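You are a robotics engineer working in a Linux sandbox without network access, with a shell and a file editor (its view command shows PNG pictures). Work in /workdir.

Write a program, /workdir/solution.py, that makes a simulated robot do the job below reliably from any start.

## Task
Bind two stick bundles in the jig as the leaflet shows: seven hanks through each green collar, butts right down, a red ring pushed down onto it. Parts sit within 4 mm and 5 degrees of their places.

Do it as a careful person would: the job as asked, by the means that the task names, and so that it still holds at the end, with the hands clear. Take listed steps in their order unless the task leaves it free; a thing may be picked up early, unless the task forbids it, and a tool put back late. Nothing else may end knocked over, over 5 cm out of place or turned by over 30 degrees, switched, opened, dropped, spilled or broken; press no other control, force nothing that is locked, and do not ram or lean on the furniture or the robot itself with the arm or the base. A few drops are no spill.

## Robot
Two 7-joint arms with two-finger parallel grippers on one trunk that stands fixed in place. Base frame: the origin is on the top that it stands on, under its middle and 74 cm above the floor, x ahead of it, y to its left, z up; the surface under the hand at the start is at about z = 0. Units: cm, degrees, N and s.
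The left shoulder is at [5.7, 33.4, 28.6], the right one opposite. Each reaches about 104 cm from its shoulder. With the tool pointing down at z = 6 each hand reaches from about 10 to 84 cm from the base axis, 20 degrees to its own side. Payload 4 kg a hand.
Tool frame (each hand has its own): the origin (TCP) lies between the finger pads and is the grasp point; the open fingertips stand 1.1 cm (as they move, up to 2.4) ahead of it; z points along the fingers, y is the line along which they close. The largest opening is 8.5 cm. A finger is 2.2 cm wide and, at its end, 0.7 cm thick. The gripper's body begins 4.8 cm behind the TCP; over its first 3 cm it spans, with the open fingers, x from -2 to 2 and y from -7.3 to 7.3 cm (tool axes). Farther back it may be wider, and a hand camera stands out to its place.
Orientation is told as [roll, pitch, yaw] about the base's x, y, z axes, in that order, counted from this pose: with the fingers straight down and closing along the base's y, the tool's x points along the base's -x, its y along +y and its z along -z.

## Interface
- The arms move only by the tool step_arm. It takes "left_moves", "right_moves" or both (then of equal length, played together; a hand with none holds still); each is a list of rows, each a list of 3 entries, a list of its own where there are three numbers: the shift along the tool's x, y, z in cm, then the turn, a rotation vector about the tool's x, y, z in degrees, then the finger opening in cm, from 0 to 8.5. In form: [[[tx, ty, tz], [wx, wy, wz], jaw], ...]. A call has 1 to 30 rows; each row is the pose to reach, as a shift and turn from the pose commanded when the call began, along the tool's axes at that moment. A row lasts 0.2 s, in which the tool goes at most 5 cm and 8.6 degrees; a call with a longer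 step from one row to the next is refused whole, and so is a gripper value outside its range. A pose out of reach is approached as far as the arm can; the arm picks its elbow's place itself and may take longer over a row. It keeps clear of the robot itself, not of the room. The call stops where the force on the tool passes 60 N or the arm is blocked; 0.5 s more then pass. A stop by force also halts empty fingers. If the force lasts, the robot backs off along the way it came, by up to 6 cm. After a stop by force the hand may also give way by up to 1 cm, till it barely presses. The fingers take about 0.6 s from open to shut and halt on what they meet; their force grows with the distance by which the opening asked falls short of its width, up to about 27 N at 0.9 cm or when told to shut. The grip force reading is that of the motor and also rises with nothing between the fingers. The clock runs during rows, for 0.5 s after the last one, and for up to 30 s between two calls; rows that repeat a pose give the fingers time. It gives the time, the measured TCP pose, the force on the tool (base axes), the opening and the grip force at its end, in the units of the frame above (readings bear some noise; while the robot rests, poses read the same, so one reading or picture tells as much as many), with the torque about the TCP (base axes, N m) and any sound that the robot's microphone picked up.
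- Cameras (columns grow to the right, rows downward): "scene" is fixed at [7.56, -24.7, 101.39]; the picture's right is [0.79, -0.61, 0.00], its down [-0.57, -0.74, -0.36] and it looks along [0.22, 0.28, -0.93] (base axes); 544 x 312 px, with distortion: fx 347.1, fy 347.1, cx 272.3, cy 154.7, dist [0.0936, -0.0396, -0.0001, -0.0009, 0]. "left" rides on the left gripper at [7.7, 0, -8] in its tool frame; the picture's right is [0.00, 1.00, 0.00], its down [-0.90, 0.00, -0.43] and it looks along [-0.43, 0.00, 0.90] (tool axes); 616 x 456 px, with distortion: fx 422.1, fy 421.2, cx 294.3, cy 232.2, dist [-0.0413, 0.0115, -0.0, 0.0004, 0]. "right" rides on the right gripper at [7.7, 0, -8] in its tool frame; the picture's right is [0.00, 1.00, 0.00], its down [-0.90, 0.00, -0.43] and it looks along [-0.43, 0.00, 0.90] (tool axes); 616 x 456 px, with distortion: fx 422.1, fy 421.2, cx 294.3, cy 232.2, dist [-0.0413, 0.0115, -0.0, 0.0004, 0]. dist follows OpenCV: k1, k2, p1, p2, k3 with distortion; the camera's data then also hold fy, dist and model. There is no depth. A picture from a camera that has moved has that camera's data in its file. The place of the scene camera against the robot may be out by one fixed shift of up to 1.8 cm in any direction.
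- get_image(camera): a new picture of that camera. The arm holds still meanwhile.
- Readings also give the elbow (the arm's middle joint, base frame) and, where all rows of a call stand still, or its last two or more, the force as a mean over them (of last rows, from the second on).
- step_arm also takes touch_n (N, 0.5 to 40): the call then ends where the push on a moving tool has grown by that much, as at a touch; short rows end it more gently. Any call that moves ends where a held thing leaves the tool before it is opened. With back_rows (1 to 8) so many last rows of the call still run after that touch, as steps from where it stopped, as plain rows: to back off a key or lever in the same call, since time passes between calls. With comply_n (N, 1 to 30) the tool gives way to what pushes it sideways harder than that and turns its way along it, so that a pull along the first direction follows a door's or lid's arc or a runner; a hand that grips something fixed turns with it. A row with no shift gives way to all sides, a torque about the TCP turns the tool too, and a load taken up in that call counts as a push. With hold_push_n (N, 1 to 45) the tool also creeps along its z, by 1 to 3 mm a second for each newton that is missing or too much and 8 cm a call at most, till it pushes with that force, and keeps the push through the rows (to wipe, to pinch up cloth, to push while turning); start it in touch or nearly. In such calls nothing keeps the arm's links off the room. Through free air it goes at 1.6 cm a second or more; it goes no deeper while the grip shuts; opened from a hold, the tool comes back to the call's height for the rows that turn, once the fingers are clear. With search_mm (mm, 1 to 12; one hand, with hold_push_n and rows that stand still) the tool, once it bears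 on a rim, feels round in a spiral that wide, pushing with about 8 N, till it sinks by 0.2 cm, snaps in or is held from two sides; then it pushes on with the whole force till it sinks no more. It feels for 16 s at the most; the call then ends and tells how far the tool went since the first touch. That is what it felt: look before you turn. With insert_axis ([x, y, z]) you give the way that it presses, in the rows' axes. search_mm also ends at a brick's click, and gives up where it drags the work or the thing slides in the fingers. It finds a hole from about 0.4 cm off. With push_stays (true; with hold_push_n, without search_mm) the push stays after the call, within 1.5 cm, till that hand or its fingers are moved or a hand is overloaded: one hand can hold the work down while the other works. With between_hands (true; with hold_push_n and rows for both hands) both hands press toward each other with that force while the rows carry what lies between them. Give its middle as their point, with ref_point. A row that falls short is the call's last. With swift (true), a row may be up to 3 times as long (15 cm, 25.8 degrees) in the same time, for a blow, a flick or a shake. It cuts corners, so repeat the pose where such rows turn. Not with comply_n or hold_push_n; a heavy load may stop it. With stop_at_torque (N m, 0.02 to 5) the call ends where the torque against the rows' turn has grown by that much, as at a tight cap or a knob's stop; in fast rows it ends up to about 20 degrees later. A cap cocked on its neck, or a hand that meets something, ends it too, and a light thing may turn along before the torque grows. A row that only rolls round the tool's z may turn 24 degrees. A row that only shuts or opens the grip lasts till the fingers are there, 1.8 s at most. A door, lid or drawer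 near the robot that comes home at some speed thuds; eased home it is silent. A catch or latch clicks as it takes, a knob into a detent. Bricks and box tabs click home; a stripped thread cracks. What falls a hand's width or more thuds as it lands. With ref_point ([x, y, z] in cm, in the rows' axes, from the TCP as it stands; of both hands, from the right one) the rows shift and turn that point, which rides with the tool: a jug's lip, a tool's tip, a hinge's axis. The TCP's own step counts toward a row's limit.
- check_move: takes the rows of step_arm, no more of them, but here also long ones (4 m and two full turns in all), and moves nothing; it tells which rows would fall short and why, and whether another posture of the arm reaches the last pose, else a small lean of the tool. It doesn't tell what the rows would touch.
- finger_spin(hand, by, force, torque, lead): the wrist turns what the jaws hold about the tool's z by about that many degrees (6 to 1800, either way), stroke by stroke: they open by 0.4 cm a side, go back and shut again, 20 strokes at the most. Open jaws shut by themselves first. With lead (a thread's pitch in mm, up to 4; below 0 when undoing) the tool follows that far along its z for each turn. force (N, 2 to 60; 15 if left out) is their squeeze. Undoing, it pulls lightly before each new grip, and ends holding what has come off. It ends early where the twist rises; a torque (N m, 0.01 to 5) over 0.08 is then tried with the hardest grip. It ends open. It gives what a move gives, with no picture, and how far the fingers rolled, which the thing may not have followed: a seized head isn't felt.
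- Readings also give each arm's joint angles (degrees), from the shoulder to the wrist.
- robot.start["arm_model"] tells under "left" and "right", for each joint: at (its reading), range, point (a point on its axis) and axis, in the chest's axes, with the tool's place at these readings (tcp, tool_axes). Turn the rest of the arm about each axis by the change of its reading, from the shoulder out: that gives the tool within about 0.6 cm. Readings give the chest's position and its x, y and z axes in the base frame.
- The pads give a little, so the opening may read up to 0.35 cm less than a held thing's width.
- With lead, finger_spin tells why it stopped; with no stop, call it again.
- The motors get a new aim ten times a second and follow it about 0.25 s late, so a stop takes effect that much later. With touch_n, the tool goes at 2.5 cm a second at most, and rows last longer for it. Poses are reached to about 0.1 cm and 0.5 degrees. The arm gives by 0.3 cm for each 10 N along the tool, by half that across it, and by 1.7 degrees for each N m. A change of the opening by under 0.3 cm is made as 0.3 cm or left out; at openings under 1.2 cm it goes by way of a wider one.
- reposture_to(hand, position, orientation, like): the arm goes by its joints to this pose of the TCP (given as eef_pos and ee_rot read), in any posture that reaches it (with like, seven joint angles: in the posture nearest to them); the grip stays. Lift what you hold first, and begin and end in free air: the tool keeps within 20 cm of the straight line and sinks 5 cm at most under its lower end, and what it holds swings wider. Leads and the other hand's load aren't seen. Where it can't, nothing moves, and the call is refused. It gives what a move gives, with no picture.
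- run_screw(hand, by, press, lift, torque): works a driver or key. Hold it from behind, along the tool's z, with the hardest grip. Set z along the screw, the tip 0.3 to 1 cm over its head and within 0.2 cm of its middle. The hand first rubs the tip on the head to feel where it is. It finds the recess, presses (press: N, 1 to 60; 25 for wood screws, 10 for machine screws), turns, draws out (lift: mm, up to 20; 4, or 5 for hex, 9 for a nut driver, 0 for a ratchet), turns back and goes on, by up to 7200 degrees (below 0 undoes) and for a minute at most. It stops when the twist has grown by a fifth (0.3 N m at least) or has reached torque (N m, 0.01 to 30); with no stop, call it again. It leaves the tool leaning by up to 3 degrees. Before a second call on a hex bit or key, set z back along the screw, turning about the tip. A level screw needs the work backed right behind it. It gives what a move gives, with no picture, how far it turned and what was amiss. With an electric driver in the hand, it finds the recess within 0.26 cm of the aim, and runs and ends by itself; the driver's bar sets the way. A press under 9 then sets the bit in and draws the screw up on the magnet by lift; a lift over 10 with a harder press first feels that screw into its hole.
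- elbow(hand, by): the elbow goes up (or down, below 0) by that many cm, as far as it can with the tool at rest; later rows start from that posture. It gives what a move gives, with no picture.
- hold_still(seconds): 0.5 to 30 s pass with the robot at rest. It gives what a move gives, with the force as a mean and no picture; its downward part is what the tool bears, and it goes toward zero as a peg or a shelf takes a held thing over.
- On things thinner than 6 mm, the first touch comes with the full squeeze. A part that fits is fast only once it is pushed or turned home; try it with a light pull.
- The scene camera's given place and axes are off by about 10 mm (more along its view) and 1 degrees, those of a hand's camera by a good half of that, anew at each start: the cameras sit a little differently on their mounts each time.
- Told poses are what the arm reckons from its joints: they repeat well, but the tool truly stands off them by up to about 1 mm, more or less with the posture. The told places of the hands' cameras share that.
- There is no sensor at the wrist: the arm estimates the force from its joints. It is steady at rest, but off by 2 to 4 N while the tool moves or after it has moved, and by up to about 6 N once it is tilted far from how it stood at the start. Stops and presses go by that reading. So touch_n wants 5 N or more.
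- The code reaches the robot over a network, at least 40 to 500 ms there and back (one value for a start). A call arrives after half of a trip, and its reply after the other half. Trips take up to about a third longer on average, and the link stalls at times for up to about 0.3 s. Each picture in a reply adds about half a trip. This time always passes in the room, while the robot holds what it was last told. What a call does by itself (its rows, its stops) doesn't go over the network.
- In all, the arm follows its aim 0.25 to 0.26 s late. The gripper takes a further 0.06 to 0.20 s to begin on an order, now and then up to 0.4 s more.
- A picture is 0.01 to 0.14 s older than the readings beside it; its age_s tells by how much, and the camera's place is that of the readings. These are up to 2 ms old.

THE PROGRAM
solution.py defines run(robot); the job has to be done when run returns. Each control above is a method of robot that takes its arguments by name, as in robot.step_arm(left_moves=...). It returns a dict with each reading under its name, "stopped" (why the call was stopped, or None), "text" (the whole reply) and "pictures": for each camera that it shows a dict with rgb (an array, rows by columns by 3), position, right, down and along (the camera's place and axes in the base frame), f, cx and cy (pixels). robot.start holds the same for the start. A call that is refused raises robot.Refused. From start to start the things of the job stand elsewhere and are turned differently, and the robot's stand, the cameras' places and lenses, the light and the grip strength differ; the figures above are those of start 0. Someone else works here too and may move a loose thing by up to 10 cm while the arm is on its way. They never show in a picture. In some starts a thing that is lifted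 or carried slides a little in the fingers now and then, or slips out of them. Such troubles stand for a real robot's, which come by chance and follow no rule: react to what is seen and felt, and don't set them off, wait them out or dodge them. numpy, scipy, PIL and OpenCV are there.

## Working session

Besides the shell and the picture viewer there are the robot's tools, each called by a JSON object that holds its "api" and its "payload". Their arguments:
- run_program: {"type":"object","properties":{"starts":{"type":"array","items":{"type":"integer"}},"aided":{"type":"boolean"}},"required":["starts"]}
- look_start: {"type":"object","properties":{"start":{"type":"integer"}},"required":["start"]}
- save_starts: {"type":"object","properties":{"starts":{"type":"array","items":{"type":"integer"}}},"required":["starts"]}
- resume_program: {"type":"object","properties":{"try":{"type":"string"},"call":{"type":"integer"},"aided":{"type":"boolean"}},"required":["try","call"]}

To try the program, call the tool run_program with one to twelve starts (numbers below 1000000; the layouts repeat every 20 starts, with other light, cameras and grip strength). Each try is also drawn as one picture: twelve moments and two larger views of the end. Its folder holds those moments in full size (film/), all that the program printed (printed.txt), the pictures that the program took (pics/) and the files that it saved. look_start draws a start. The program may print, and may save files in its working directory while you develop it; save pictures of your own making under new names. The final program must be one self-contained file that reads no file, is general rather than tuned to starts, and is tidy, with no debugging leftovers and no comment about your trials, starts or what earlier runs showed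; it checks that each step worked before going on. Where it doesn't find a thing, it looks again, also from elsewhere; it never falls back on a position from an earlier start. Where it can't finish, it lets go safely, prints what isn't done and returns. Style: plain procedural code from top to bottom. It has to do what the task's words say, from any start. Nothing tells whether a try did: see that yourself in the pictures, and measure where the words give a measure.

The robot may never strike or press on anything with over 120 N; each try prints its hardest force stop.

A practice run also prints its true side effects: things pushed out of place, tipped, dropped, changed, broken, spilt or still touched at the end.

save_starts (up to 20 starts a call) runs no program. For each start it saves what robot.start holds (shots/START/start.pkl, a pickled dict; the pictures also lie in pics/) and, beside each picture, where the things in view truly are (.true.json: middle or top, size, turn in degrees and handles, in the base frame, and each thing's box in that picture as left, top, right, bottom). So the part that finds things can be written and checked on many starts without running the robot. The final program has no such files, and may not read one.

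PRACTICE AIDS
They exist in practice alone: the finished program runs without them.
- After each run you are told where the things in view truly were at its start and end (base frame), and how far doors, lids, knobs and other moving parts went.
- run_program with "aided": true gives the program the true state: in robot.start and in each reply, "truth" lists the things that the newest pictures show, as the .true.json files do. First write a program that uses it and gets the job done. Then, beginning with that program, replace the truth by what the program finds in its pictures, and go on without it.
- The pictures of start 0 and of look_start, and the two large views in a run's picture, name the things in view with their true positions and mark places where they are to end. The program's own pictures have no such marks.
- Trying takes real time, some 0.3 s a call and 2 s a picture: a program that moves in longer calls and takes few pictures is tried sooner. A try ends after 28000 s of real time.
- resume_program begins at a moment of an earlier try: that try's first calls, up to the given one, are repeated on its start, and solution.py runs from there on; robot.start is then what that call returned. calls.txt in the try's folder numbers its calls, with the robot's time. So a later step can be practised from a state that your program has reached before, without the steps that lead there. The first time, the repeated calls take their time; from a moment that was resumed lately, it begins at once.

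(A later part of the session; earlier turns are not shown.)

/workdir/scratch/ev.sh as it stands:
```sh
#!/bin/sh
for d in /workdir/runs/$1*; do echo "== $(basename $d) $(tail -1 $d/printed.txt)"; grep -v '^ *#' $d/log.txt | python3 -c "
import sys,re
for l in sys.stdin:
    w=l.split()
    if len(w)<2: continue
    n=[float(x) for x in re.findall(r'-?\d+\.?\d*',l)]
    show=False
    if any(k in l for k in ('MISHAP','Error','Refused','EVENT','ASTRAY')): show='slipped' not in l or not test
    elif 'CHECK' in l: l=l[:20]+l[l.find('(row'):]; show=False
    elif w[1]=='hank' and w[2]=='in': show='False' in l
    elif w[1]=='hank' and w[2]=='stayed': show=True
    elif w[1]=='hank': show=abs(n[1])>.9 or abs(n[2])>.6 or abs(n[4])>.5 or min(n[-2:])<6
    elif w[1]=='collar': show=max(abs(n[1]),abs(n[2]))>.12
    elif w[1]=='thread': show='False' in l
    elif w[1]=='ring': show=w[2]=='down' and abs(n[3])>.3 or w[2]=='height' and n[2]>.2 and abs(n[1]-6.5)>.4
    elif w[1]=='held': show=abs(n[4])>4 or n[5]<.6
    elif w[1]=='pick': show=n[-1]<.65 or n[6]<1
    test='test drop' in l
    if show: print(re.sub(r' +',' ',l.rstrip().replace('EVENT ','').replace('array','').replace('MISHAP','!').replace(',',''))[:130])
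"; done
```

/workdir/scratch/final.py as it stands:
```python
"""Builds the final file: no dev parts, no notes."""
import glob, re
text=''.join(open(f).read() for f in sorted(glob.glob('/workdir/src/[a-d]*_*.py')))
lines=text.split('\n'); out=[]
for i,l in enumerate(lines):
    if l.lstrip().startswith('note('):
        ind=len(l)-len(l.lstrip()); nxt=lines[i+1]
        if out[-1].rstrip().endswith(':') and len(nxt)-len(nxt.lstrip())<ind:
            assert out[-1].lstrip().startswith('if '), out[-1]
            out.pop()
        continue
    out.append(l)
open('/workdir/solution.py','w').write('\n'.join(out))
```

View /workdir/scratch/a.png

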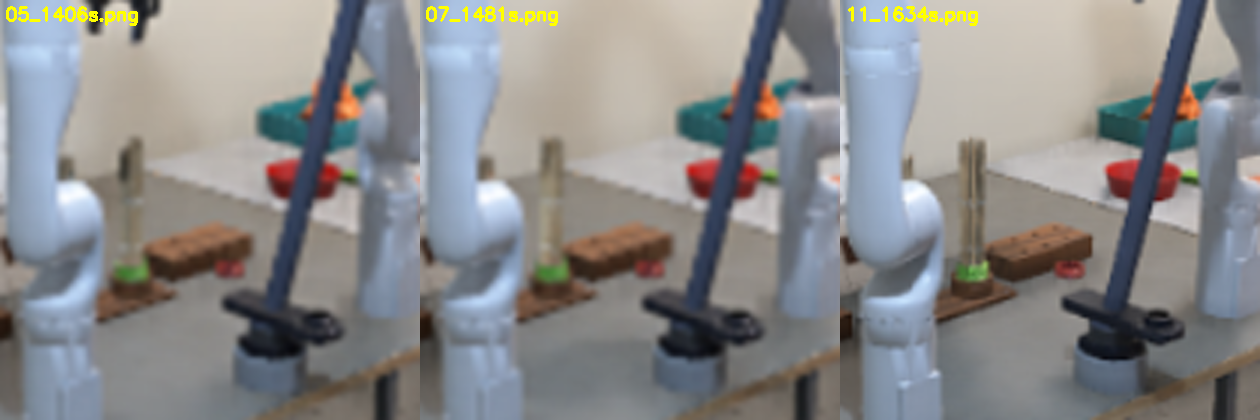

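{"api": "run_program", "payload": {"starts": [260,261,262,263,264,265,266,267,268,269], "aided": true}}

```text
start 260: the program ran to its end; ended at 1300 s after 574 calls; force stops 0; side effects: none; picture: runs/061_start260/film.png
truly, at the start (base frame, cm): palm stick hank middle [37.6, 24.5, 13.3], turned -90.0 degrees; palm stick hank middle [37.6, 19.5, 13.3], turned -90.0 degrees; palm stick hank middle [37.6, 14.5, 13.3], turned -90.0 degrees; palm stick hank middle [37.6, 9.5, 13.3], turned -90.0 degrees; palm stick hank middle [32.6, 22.0, 13.3], turned -90.0 degrees; palm stick hank middle [32.6, 17.0, 13.3], turned -90.0 degrees; palm stick hank middle [32.6, 12.0, 13.3], turned -90.0 degrees; green raffia collar middle [12.1, -1.6, 1.4], turned 6.0 degrees; red raffia ring middle [22.7, 25.0, 0.8], turned -13.0 degrees; palm stick hank middle [37.6, -27.5, 13.3], turned -90.0 degrees; palm stick hank middle [37.6, -32.5, 13.3], turned -90.0 degrees; palm stick hank middle [37.6, -37.5, 13.3], turned -90.0 degrees; palm stick hank middle [37.6, -42.5, 13.3], turned -90.0 degrees; palm stick hank middle [32.6, -30.0, 13.3], turned -90.0 degrees; palm stick hank middle [32.6, -35.0, 13.3], turned -90.0 degrees; palm stick hank middle [32.6, -40.0, 13.3], turned -90.0 degrees
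truly, at the end (base frame, cm): palm stick hank middle [28.3, -1.3, 13.7], turned -90.0 degrees; palm stick hank middle [29.5, -0.6, 13.7], turned -90.0 degrees; palm stick hank middle [30.7, -1.3, 13.7], turned -90.0 degrees; palm stick hank middle [29.5, -2.0, 13.7], turned -90.0 degrees; palm stick hank middle [28.1, -2.7, 13.7], turned -90.0 degrees; palm stick hank middle [29.5, -3.3, 13.7], turned -89.0 degrees; palm stick hank middle [30.7, -2.7, 13.7], turned -90.0 degrees; green raffia collar middle [29.4, -2.0, 4.8], turned -39.0 degrees; red raffia ring middle [29.5, -2.0, 7.0], turned -73.0 degrees; palm stick hank middle [29.5, -16.0, 13.7], turned -90.0 degrees; palm stick hank middle [30.7, -16.7, 13.7], turned 69.0 degrees; palm stick hank middle [29.6, -17.4, 13.7], turned -90.0 degrees; palm stick hank middle [28.3, -16.8, 13.7], turned -90.0 degrees; palm stick hank middle [30.7, -15.3, 13.7], turned -90.0 degrees; palm stick hank middle [29.5, -14.6, 13.7], turned -90.0 degrees; palm stick hank middle [28.3, -15.3, 13.7], turned -90.0 degrees
Both bundles are bound.

start 261: the program ran to its end; ended at 1333 s after 618 calls; force stops 0; side effects: none; picture: runs/061_start261/film.png
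truly, at the start (base frame, cm): palm stick hank middle [42.6, 34.5, 13.3], turned -90.0 degrees; palm stick hank middle [42.6, 29.5, 13.3], turned -90.0 degrees; palm stick hank middle [42.6, 24.5, 13.3], turned -90.0 degrees; palm stick hank middle [42.6, 19.5, 13.3], turned -90.0 degrees; palm stick hank middle [37.6, 32.0, 13.3], turned -90.0 degrees; palm stick hank middle [37.6, 27.0, 13.3], turned -90.0 degrees; palm stick hank middle [37.6, 22.0, 13.3], turned -90.0 degrees; green raffia collar middle [20.1, 14.8, 1.4], turned 90.0 degrees; red raffia ring middle [22.8, 25.9, 0.8], turned -108.0 degrees; palm stick hank middle [42.6, -17.5, 13.3], turned -90.0 degrees; palm stick hank middle [42.6, -22.5, 13.3], turned -90.0 degrees; palm stick hank middle [42.6, -27.5, 13.3], turned -90.0 degrees; palm stick hank middle [42.6, -32.5, 13.3], turned -90.0 degrees; palm stick hank middle [37.6, -20.0, 13.3], turned -90.0 degrees; palm stick hank middle [37.6, -25.0, 13.3], turned -90.0 degrees; palm stick hank middle [37.6, -30.0, 13.3], turned -90.0 degrees
truly, at the end (base frame, cm): palm stick hank middle [33.5, 8.7, 13.7], turned -90.0 degrees; palm stick hank middle [34.5, 9.5, 13.7], turned -120.0 degrees; palm stick hank middle [35.6, 8.7, 13.7], turned -90.0 degrees; palm stick hank middle [34.5, 8.0, 13.7], turned -89.0 degrees; palm stick hank middle [33.4, 7.4, 13.7], turned -89.0 degrees; palm stick hank middle [35.7, 7.3, 13.7], turned -90.0 degrees; green raffia collar middle [34.5, 8.1, 4.8], turned 90.0 degrees; red raffia ring middle [34.5, 8.1, 7.0], turned 157.0 degrees; palm stick hank middle [34.5, -6.0, 13.7], turned -90.0 degrees; palm stick hank middle [35.8, -6.6, 13.7], turned -90.0 degrees; palm stick hank middle [34.5, -7.4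, 13.7], turned 120.0 degrees; palm stick hank middle [33.3, -6.6, 13.7], turned -90.0 degrees; palm stick hank middle [35.7, -5.3, 13.7], turned -89.0 degrees; palm stick hank middle [34.5, -4.5, 13.7], turned -90.0 degrees; palm stick hank middle [33.3, -5.2, 13.7], turned -90.0 degrees; green raffia collar middle [34.5, -6.0, 4.8], turned 60.0 degrees
Both bundles are bound.

start 262: the program ran to its end; ended at 913 s after 456 calls; force stops 0; side effects: none; picture: runs/061_start262/film.png
truly, at the start (base frame, cm): palm stick hank middle [42.6, 34.5, 13.3], turned -90.0 degrees; palm stick hank middle [42.6, 29.5, 13.3], turned -90.0 degrees; palm stick hank middle [42.6, 24.5, 13.3], turned -90.0 degrees; palm stick hank middle [42.6, 19.5, 13.3], turned -90.0 degrees; palm stick hank middle [37.6, 32.0, 13.3], turned -90.0 degrees; palm stick hank middle [37.6, 27.0, 13.3], turned -90.0 degrees; palm stick hank middle [37.6, 22.0, 13.3], turned -90.0 degrees; green raffia collar middle [19.1, 17.2, 1.4], turned -4.0 degrees; red raffia ring middle [17.0, 32.1, 0.8], turned 118.0 degrees; palm stick hank middle [42.6, -17.5, 13.3], turned -90.0 degrees; palm stick hank middle [42.6, -22.5, 13.3], turned -90.0 degrees; palm stick hank middle [42.6, -27.5, 13.3], turned -90.0 degrees; palm stick hank middle [42.6, -32.5, 13.3], turned -90.0 degrees; palm stick hank middle [37.6, -20.0, 13.3], turned -90.0 degrees; palm stick hank middle [37.6, -25.0, 13.3], turned -90.0 degrees; palm stick hank middle [37.6, -30.0, 13.3], turned -90.0 degrees
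truly, at the end (base frame, cm): palm stick hank middle [33.3, 8.7, 13.7], turned -88.0 degrees; palm stick hank middle [34.5, 9.5, 13.7], turned -90.0 degrees; palm stick hank middle [35.6, 8.8, 13.7], turned -90.0 degrees; palm stick hank middle [34.5, 8.0, 13.7], turned -90.0 degrees; palm stick hank middle [33.2, 7.3, 13.7], turned -90.0 degrees; palm stick hank middle [34.5, 6.6, 13.7], turned -90.0 degrees; palm stick hank middle [35.6, 7.4, 13.7], turned -88.0 degrees; green raffia collar middle [34.5, 8.0, 4.8], turned 0.0 degrees; red raffia ring middle [34.5, 8.0, 7.0], turned 163.0 degrees; palm stick hank middle [34.5, -6.0, 13.7], turned -90.0 degrees; palm stick hank middle [35.8, -6.6, 13.7], turned -90.0 degrees; palm stick hank middle [34.5, -7.4, 13.7], turned -90.0 degrees; palm stick hank middle [33.2, -6.7, 13.7], turned -90.0 degrees; palm stick hank middle [35.7, -5.3, 13.7], turned -90.0 degrees; palm stick hank middle [34.5, -4.6, 13.7], turned -90.0 degrees; palm stick hank middle [33.3, -5.4, 13.7], turned -90.0 degrees
Both bundles are bound.

start 263: the program ran to its end; ended at 914 s after 457 calls; force stops 0; side effects: none; picture: runs/061_start263/film.png
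truly, at the start (base frame, cm): palm stick hank middle [42.6, 34.5, 13.3], turned -90.0 degrees; palm stick hank middle [42.6, 29.5, 13.3], turned -90.0 degrees; palm stick hank middle [42.6, 24.5, 13.3], turned -90.0 degrees; palm stick hank middle [42.6, 19.5, 13.3], turned -90.0 degrees; palm stick hank middle [37.6, 32.0, 13.3], turned -90.0 degrees; palm stick hank middle [37.6, 27.0, 13.3], turned -90.0 degrees; palm stick hank middle [37.6, 22.0, 13.3], turned -90.0 degrees; green raffia collar middle [21.2, -0.3, 1.4], turned -89.0 degrees; red raffia ring middle [12.2, 15.9, 0.8], turned 55.0 degrees; palm stick hank middle [42.6, -17.5, 13.3], turned -90.0 degrees; palm stick hank middle [42.6, -22.5, 13.3], turned -90.0 degrees; palm stick hank middle [42.6, -27.5, 13.3], turned -90.0 degrees; palm stick hank middle [42.6, -32.5, 13.3], turned -90.0 degrees; palm stick hank middle [37.6, -20.0, 13.3], turned -90.0 degrees; palm stick hank middle [37.6, -25.0, 13.3], turned -90.0 degrees; palm stick hank middle [37.6, -30.0, 13.3], turned -90.0 degrees
truly, at the end (base frame, cm): palm stick hank middle [33.4, 8.7, 13.7], turned -90.0 degrees; palm stick hank middle [34.5, 9.4, 13.7], turned -90.0 degrees; palm stick hank middle [35.6, 8.7, 13.7], turned -90.0 degrees; palm stick hank middle [34.5, 8.0, 13.7], turned -90.0 degrees; palm stick hank middle [33.3, 7.3, 13.7], turned -90.0 degrees; palm stick hank middle [34.5, 6.6, 13.7], turned -90.0 degrees; palm stick hank middle [35.6, 7.2, 13.7], turned -90.0 degrees; green raffia collar middle [34.5, 8.0, 4.8], turned -90.0 degrees; red raffia ring middle [34.5, 8.0, 7.0], turned -150.0 degrees; palm stick hank middle [34.5, -6.0, 13.7], turned -90.0 degrees; palm stick hank middle [35.5, -6.7,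 13.7], turned -90.0 degrees; palm stick hank middle [34.5, -7.3, 13.7], turned -90.0 degrees; palm stick hank middle [33.3, -6.7, 13.7], turned -90.0 degrees; palm stick hank middle [35.6, -5.2, 13.7], turned -90.0 degrees; palm stick hank middle [34.5, -4.6, 13.7], turned -90.0 degrees; palm stick hank middle [33.4, -5.3, 13.7], turned -90.0 degrees
Both bundles are bound.

start 264: the program ran to its end; ended at 1151 s after 537 calls; force stops 0; side effects: none; picture: runs/061_start264/film.png
truly, at the start (base frame, cm): palm stick hank middle [42.6, 29.5, 13.3], turned -90.0 degrees; palm stick hank middle [42.6, 24.5, 13.3], turned -90.0 degrees; palm stick hank middle [42.6, 19.5, 13.3], turned -90.0 degrees; palm stick hank middle [42.6, 14.5, 13.3], turned -90.0 degrees; palm stick hank middle [37.6, 27.0, 13.3], turned -90.0 degrees; palm stick hank middle [37.6, 22.0, 13.3], turned -90.0 degrees; palm stick hank middle [37.6, 17.0, 13.3], turned -90.0 degrees; green raffia collar middle [11.6, 4.2, 1.4], turned 63.0 degrees; red raffia ring middle [29.2, 21.1, 0.8], turned -65.0 degrees; palm stick hank middle [42.6, -22.5, 13.3], turned -90.0 degrees; palm stick hank middle [42.6, -27.5, 13.3], turned -90.0 degrees; palm stick hank middle [42.6, -32.5, 13.3], turned -90.0 degrees; palm stick hank middle [42.6, -37.5, 13.3], turned -90.0 degrees; palm stick hank middle [37.6, -25.0, 13.3], turned -90.0 degrees; palm stick hank middle [37.6, -30.0, 13.3], turned -90.0 degrees; palm stick hank middle [37.6, -35.0, 13.3], turned -90.0 degrees
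truly, at the end (base frame, cm): palm stick hank middle [33.3, 3.7, 13.7], turned -90.0 degrees; palm stick hank middle [34.6, 4.4, 13.7], turned -90.0 degrees; palm stick hank middle [35.7, 3.7, 13.7], turned -89.0 degrees; palm stick hank middle [34.5, 3.0, 13.7], turned -90.0 degrees; palm stick hank middle [33.3, 2.3, 13.7], turned -90.0 degrees; palm stick hank middle [34.5, 1.6, 13.7], turned -90.0 degrees; palm stick hank middle [35.7, 2.3, 13.7], turned -90.0 degrees; green raffia collar middle [34.5, 3.0, 4.8], turned -32.0 degrees; red raffia ring middle [34.4, 3.0, 7.0], turned -144.0 degrees; palm stick hank middle [34.5, -11.0, 13.7], turned -90.0 degrees; palm stick hank middle [35.7, -11.7, 13.7], turned -60.0 degrees; palm stick hank middle [33.3, -11.6, 13.7], turned -89.0 degrees; palm stick hank middle [35.8, -10.3, 13.7], turned -90.0 degrees; palm stick hank middle [34.5, -9.6, 13.7], turned -90.0 degrees; palm stick hank middle [33.2, -10.3, 13.7], turned -90.0 degrees; green raffia collar middle [34.5, -11.0, 4.8], turned -90.0 degrees
Both bundles are bound.

start 265: the program ran to its end; ended at 985 s after 463 calls; force stops 0; side effects: none; picture: runs/061_start265/film.png
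truly, at the start (base frame, cm): palm stick hank middle [37.6, 34.5, 13.3], turned -90.0 degrees; palm stick hank middle [37.6, 29.5, 13.3], turned -90.0 degrees; palm stick hank middle [37.6, 24.5, 13.3], turned -90.0 degrees; palm stick hank middle [37.6, 19.5, 13.3], turned -90.0 degrees; palm stick hank middle [32.6, 32.0, 13.3], turned -90.0 degrees; palm stick hank middle [32.6, 27.0, 13.3], turned -90.0 degrees; palm stick hank middle [32.6, 22.0, 13.3], turned -90.0 degrees; green raffia collar middle [17.8, 16.8, 1.4], turned -32.0 degrees; red raffia ring middle [18.1, 27.1, 0.8], turned -165.0 degrees; palm stick hank middle [37.6, -17.5, 13.3], turned -90.0 degrees; palm stick hank middle [37.6, -22.5, 13.3], turned -90.0 degrees; palm stick hank middle [37.6, -27.5, 13.3], turned -90.0 degrees; palm stick hank middle [37.6, -32.5, 13.3], turned -90.0 degrees; palm stick hank middle [32.6, -20.0, 13.3], turned -90.0 degrees; palm stick hank middle [32.6, -25.0, 13.3], turned -90.0 degrees; palm stick hank middle [32.6, -30.0, 13.3], turned -90.0 degrees
truly, at the end (base frame, cm): palm stick hank middle [28.4, 8.7, 13.7], turned -90.0 degrees; palm stick hank middle [29.5, 9.4, 13.7], turned -90.0 degrees; palm stick hank middle [30.9, 8.7, 13.7], turned -90.0 degrees; palm stick hank middle [29.5, 8.0, 13.7], turned -90.0 degrees; palm stick hank middle [28.2, 7.3, 13.7], turned -90.0 degrees; palm stick hank middle [29.5, 6.7, 13.7], turned -90.0 degrees; palm stick hank middle [30.9, 7.3, 13.7], turned -90.0 degrees; green raffia collar middle [29.5, 8.0, 4.8], turned -30.0 degrees; red raffia ring middle [29.5, 8.0, 7.0], turned -15.0 degrees; palm stick hank middle [29.5, -6.0, 13.7], turned -90.0 degrees; palm stick hank middle [30.8, -6.7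, 13.7], turned -90.0 degrees; palm stick hank middle [29.5, -7.4, 13.7], turned -90.0 degrees; palm stick hank middle [28.3, -6.7, 13.7], turned -90.0 degrees; palm stick hank middle [30.8, -5.3, 13.7], turned -90.0 degrees; palm stick hank middle [29.5, -4.6, 13.7], turned -89.0 degrees; palm stick hank middle [28.4, -5.3, 13.7], turned -90.0 degrees
Both bundles are bound.

start 266: the program ran to its end; ended at 903 s after 464 calls; force stops 0; side effects: none; picture: runs/061_start266/film.png
truly, at the start (base frame, cm): palm stick hank middle [32.6, 34.5, 13.3], turned -90.0 degrees; palm stick hank middle [32.6, 29.5, 13.3], turned -90.0 degrees; palm stick hank middle [32.6, 24.5, 13.3], turned -90.0 degrees; palm stick hank middle [32.6, 19.5, 13.3], turned -90.0 degrees; palm stick hank middle [27.6, 32.0, 13.3], turned -90.0 degrees; palm stick hank middle [27.6, 27.0, 13.3], turned -90.0 degrees; palm stick hank middle [27.6, 22.0, 13.3], turned -90.0 degrees; green raffia collar middle [17.4, 18.7, 1.4], turned 165.0 degrees; red raffia ring middle [6.2, 17.5, 0.8], turned -172.0 degrees; palm stick hank middle [32.6, -17.5, 13.3], turned -90.0 degrees; palm stick hank middle [32.6, -22.5, 13.3], turned -90.0 degrees; palm stick hank middle [32.6, -27.5, 13.3], turned -90.0 degrees; palm stick hank middle [32.6, -32.5, 13.3], turned -90.0 degrees; palm stick hank middle [27.6, -20.0, 13.3], turned -90.0 degrees; palm stick hank middle [27.6, -25.0, 13.3], turned -90.0 degrees; palm stick hank middle [27.6, -30.0, 13.3], turned -90.0 degrees
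truly, at the end (base frame, cm): palm stick hank middle [23.3, 8.7, 13.7], turned -90.0 degrees; palm stick hank middle [24.5, 9.4, 13.7], turned -90.0 degrees; palm stick hank middle [25.6, 8.7, 13.7], turned -90.0 degrees; palm stick hank middle [24.5, 8.0, 13.7], turned -90.0 degrees; palm stick hank middle [23.4, 7.3, 13.7], turned -89.0 degrees; palm stick hank middle [24.5, 6.6, 13.7], turned -88.0 degrees; palm stick hank middle [25.6, 7.3, 13.7], turned -90.0 degrees; green raffia collar middle [24.5, 8.0, 4.8], turned 164.0 degrees; red raffia ring middle [24.5, 8.0, 7.0], turned -83.0 degrees; palm stick hank middle [24.5, -6.0, 13.7], turned -90.0 degrees; palm stick hank middle [25.8, -6.7, 13.7], turned -90.0 degrees; palm stick hank middle [23.4, -6.7, 13.7], turned -90.0 degrees; palm stick hank middle [25.8, -5.2, 13.7], turned -90.0 degrees; palm stick hank middle [24.5, -4.6, 13.7], turned -90.0 degrees; palm stick hank middle [23.3, -5.3, 13.7], turned -90.0 degrees; green raffia collar middle [24.5, -6.0, 4.8], turned -171.0 degrees
Both bundles are bound.

start 267: the program ran to its end; ended at 821 s after 457 calls; force stops 0; side effects: none; picture: runs/061_start267/film.png
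truly, at the start (base frame, cm): palm stick hank middle [42.6, 24.5, 13.3], turned -90.0 degrees; palm stick hank middle [42.6, 19.5, 13.3], turned -90.0 degrees; palm stick hank middle [42.6, 14.5, 13.3], turned -90.0 degrees; palm stick hank middle [42.6, 9.5, 13.3], turned -90.0 degrees; palm stick hank middle [37.6, 22.0, 13.3], turned -90.0 degrees; palm stick hank middle [37.6, 17.0, 13.3], turned -90.0 degrees; palm stick hank middle [37.6, 12.0, 13.3], turned -90.0 degrees; green raffia collar middle [20.5, -1.5, 1.4], turned -37.0 degrees; red raffia ring middle [21.9, 22.2, 0.8], turned 3.0 degrees; palm stick hank middle [42.6, -27.5, 13.3], turned -90.0 degrees; palm stick hank middle [42.6, -32.5, 13.3], turned -90.0 degrees; palm stick hank middle [42.6, -37.5, 13.3], turned -90.0 degrees; palm stick hank middle [42.6, -42.5, 13.3], turned -90.0 degrees; palm stick hank middle [37.6, -30.0, 13.3], turned -90.0 degrees; palm stick hank middle [37.6, -35.0, 13.3], turned -90.0 degrees; palm stick hank middle [37.6, -40.0, 13.3], turned -90.0 degrees
truly, at the end (base frame, cm): palm stick hank middle [33.5, -1.3, 13.7], turned -90.0 degrees; palm stick hank middle [34.5, -0.6, 13.7], turned -90.0 degrees; palm stick hank middle [35.8, -1.3, 13.7], turned -89.0 degrees; palm stick hank middle [34.5, -2.0, 13.7], turned -90.0 degrees; palm stick hank middle [33.3, -2.7, 13.7], turned -90.0 degrees; palm stick hank middle [34.5, -3.4, 13.7], turned -90.0 degrees; palm stick hank middle [35.6, -2.6, 13.7], turned -90.0 degrees; green raffia collar middle [34.5, -2.0, 4.8], turned -32.0 degrees; red raffia ring middle [34.5, -2.0, 7.0], turned -43.0 degrees; palm stick hank middle [34.5, -16.0, 13.7], turned -90.0 degrees; palm stick hank middle [35.8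, -16.8, 13.7], turned -89.0 degrees; palm stick hank middle [34.5, -17.4, 13.7], turned -90.0 degrees; palm stick hank middle [33.4, -16.7, 13.7], turned -89.0 degrees; palm stick hank middle [35.6, -15.3, 13.7], turned -89.0 degrees; palm stick hank middle [34.6, -14.6, 13.7], turned -90.0 degrees; palm stick hank middle [33.4, -15.3, 13.7], turned -90.0 degrees
Both bundles are bound.

start 268: the program ran to its end; ended at 947 s after 464 calls; force stops 0; side effects: none; picture: runs/061_start268/film.png
truly, at the start (base frame, cm): palm stick hank middle [42.6, 24.5, 13.3], turned -90.0 degrees; palm stick hank middle [42.6, 19.5, 13.3], turned -90.0 degrees; palm stick hank middle [42.6, 14.5, 13.3], turned -90.0 degrees; palm stick hank middle [42.6, 9.5, 13.3], turned -90.0 degrees; palm stick hank middle [37.6, 22.0, 13.3], turned -90.0 degrees; palm stick hank middle [37.6, 17.0, 13.3], turned -90.0 degrees; palm stick hank middle [37.6, 12.0, 13.3], turned -90.0 degrees; green raffia collar middle [18.3, -5.9, 1.4], turned -144.0 degrees; red raffia ring middle [28.1, 18.2, 0.8], turned -38.0 degrees; palm stick hank middle [42.6, -27.5, 13.3], turned -90.0 degrees; palm stick hank middle [42.6, -32.5, 13.3], turned -90.0 degrees; palm stick hank middle [42.6, -37.5, 13.3], turned -90.0 degrees; palm stick hank middle [42.6, -42.5, 13.3], turned -90.0 degrees; palm stick hank middle [37.6, -30.0, 13.3], turned -90.0 degrees; palm stick hank middle [37.6, -35.0, 13.3], turned -90.0 degrees; palm stick hank middle [37.6, -40.0, 13.3], turned -90.0 degrees
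truly, at the end (base frame, cm): palm stick hank middle [33.3, -1.3, 13.7], turned -90.0 degrees; palm stick hank middle [34.5, -0.6, 13.7], turned -90.0 degrees; palm stick hank middle [35.8, -1.3, 13.7], turned -90.0 degrees; palm stick hank middle [34.5, -2.0, 13.7], turned -90.0 degrees; palm stick hank middle [33.4, -2.8, 13.7], turned -90.0 degrees; palm stick hank middle [34.5, -3.4, 13.7], turned -90.0 degrees; palm stick hank middle [35.7, -2.7, 13.7], turned -90.0 degrees; green raffia collar middle [34.5, -2.0, 4.8], turned -145.0 degrees; red raffia ring middle [34.5, -2.0, 7.0], turned -118.0 degrees; palm stick hank middle [34.5, -16.0, 13.7], turned -90.0 degrees; palm stick hank middle [35.8, -16.7, 13.7], turned -90.0 degrees; palm stick hank middle [34.5, -17.5, 13.7], turned -90.0 degrees; palm stick hank middle [33.2, -16.7, 13.7], turned -90.0 degrees; palm stick hank middle [35.7, -15.3, 13.7], turned -91.0 degrees; palm stick hank middle [34.5, -14.5, 13.7], turned -90.0 degrees; palm stick hank middle [33.4, -15.3, 13.7], turned -90.0 degrees
Both bundles are bound.

start 269: the program ran to its end; ended at 831 s after 456 calls; force stops 0; side effects: none; picture: runs/061_start269/film.png
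truly, at the start (base frame, cm): palm stick hank middle [42.6, 44.5, 13.3], turned -90.0 degrees; palm stick hank middle [42.6, 39.5, 13.3], turned -90.0 degrees; palm stick hank middle [42.6, 34.5, 13.3], turned -90.0 degrees; palm stick hank middle [42.6, 29.5, 13.3], turned -90.0 degrees; palm stick hank middle [37.6, 42.0, 13.3], turned -90.0 degrees; palm stick hank middle [37.6, 37.0, 13.3], turned -90.0 degrees; palm stick hank middle [37.6, 32.0, 13.3], turned -90.0 degrees; green raffia collar middle [20.6, 14.5, 1.4], turned 12.0 degrees; red raffia ring middle [26.3, 38.0, 0.8], turned 51.0 degrees; palm stick hank middle [42.6, -7.5, 13.3], turned -90.0 degrees; palm stick hank middle [42.6, -12.5, 13.3], turned -90.0 degrees; palm stick hank middle [42.6, -17.5, 13.3], turned -90.0 degrees; palm stick hank middle [42.6, -22.5, 13.3], turned -90.0 degrees; palm stick hank middle [37.6, -10.0, 13.3], turned -90.0 degrees; palm stick hank middle [37.6, -15.0, 13.3], turned -90.0 degrees; palm stick hank middle [37.6, -20.0, 13.3], turned -90.0 degrees
truly, at the end (base frame, cm): palm stick hank middle [33.4, 18.7, 13.7], turned -90.0 degrees; palm stick hank middle [34.5, 19.4, 13.7], turned -91.0 degrees; palm stick hank middle [35.6, 18.7, 13.7], turned -90.0 degrees; palm stick hank middle [34.5, 18.0, 13.7], turned -90.0 degrees; palm stick hank middle [33.4, 17.3, 13.7], turned -90.0 degrees; palm stick hank middle [34.5, 16.6, 13.7], turned -90.0 degrees; palm stick hank middle [35.8, 17.3, 13.7], turned -90.0 degrees; green raffia collar middle [34.5, 18.0, 4.8], turned 13.0 degrees; red raffia ring middle [34.5, 18.0, 7.0], turned -8.0 degrees; palm stick hank middle [34.5, 4.1, 13.7], turned -90.0 degrees; palm stick hank middle [35.6, 3.3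, 13.7], turned -90.0 degrees; palm stick hank middle [34.5, 2.6, 13.7], turned -90.0 degrees; palm stick hank middle [33.2, 3.4, 13.7], turned -90.0 degrees; palm stick hank middle [35.7, 4.7, 13.7], turned -89.0 degrees; palm stick hank middle [34.5, 5.4, 13.7], turned -90.0 degrees; palm stick hank middle [33.3, 4.7, 13.7], turned -91.0 degrees
Both bundles are bound.
```

```bash
cd /workdir; sh scratch/ev.sh 061 | grep -v "held ring \[-0\| hank \["
```

```text
== 061_start260 Both bundles are bound.
 203.4 ! seat_collar left the collar is no longer where it was
 388.4 ! add_hank right the part slipped out of the fingers
 437.4 found (([ -1.48 -25.11 0.53]) ([0.95 0.32 0.02]))
1232.0 pick ring [ 34.54 -28.43 4.8 ] [0. 0. 1.] [ 0.01 -0.03 0. ] 0.64
== 061_start261 Both bundles are bound.
 215.4 collar [-0.01 -0.22 0. ] 0.72
 382.6 ! add_hank right the part slipped out of the fingers
 434.1 found (([ 6.95 -5.2 0.6 ]) ([ 0.83 -0.55 0.01]))
 726.8 ! add_hank left the part slipped out of the fingers
 771.2 found (([40.74 30.14 25.88]) ([ 0.06 -0.03 -1. ]))
1182.4 thread 0.4 120 False [ 0.16 -0.33 -0.79] [0.7 -2.4 -0.6]
1184.1 ASTRAY right 1.11
1185.1 ! fit_ring right the ring has turned too far in the fingers
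== 061_start262 Both bundles are bound.
== 061_start263 Both bundles are bound.
== 061_start264 Both bundles are bound.
 298.7 ! add_hank right the part slipped out of the fingers
 375.0 found (([ 41.7 -27.48 25.77]) ([ 0.01 0. -1. ]))
== 061_start265 Both bundles are bound.
 918.0 pick ring [ 34.51 -18.81 4.8 ] [0. 0. 1.] [-0.05 0.14 0. ] 0.62
== 061_start266 Both bundles are bound.
 118.7 held collar [0.1 0.09 2.31] -4.71 0.9
== 061_start267 Both bundles are bound.
 592.0 pick ring [39.46 10.57 4.8 ] [0. 0. 1.] [-0.03 -0.16 0. ] 0.59
== 061_start268 Both bundles are bound.
 169.7 ASTRAY left 1.11
 319.8 hank in right 90 [-0.09 -0.04 24.36] [-0.02 -0.02 6.73] False [0.3 -1.6 3.8]
 445.1 ASTRAY left 1.05
== 061_start269 Both bundles are bound.
```

```bash
cd /workdir; ls src; python3 scratch/final.py; python3 -c "import solution"; wc -l solution.py; echo "notes: $(grep -c 'note(' solution.py)"; awk 'length>120{print "long line "FNR}' solution.py; grep -n "open(\|truth\|pickle\|DEV\|print(" solution.py; python3 - <<'E'
import ast,re
src=open('/workdir/solution.py').read(); t=ast.parse(src)
names=[]
for n in t.body:
    if isinstance(n,(ast.FunctionDef,ast.ClassDef)): names.append(n.name)
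    elif isinstance(n,ast.Assign):
        for x in ast.walk(n.targets[0]):
            if isinstance(x,ast.Name): names.append(x.id)
    elif isinstance(n,(ast.Import,ast.ImportFrom)): names+=[(a.asname or a.name) for a in n.names]
print('unused',[n for n in names if len(re.findall(r'\b'+n+r'\b',src))<2])
for f in t.body:
    if isinstance(f,ast.FunctionDef):
        st={x.id for x in ast.walk(f) if isinstance(x,ast.Name) and isinstance(x.ctx,ast.Store)}|{a.arg for x in ast.walk(f) if isinstance(x,ast.arguments) for a in x.args}
        ld={x.id for x in ast.walk(f) if isinstance(x,ast.Name) and isinstance(x.ctx,ast.Load)}
        if st-ld-{'_'}: print(f.name,st-ld)
E
cp solution.py scratch/final_v3.py; md5sum solution.py
```

```text
a_head.py
b_vision.py
ba_stray.py
c_motion.py
d_job.py
z_dev.py
1560 solution.py
notes: 0
1555:        print('Both bundles are bound.')
1557:        print(f'Stopped: {mishap}.')
1559:            print(f'Not done on the {side}: {int(side not in bot.collars)} collar, '
unused []
6d94dbba652fc84836395fd2b7fd7944  solution.py
```

```bash
cd /workdir && md5sum solution.py scratch/final_v3.py && wc -l solution.py && ls | head -30 && python3 -c "import ast;ast.parse(open('solution.py').read());print('ok')"
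```

```text
6d94dbba652fc84836395fd2b7fd7944  solution.py
6d94dbba652fc84836395fd2b7fd7944  scratch/final_v3.py
1560 solution.py
build.sh
pics
runs
scratch
shots
solution.py
src
start0
ok
```

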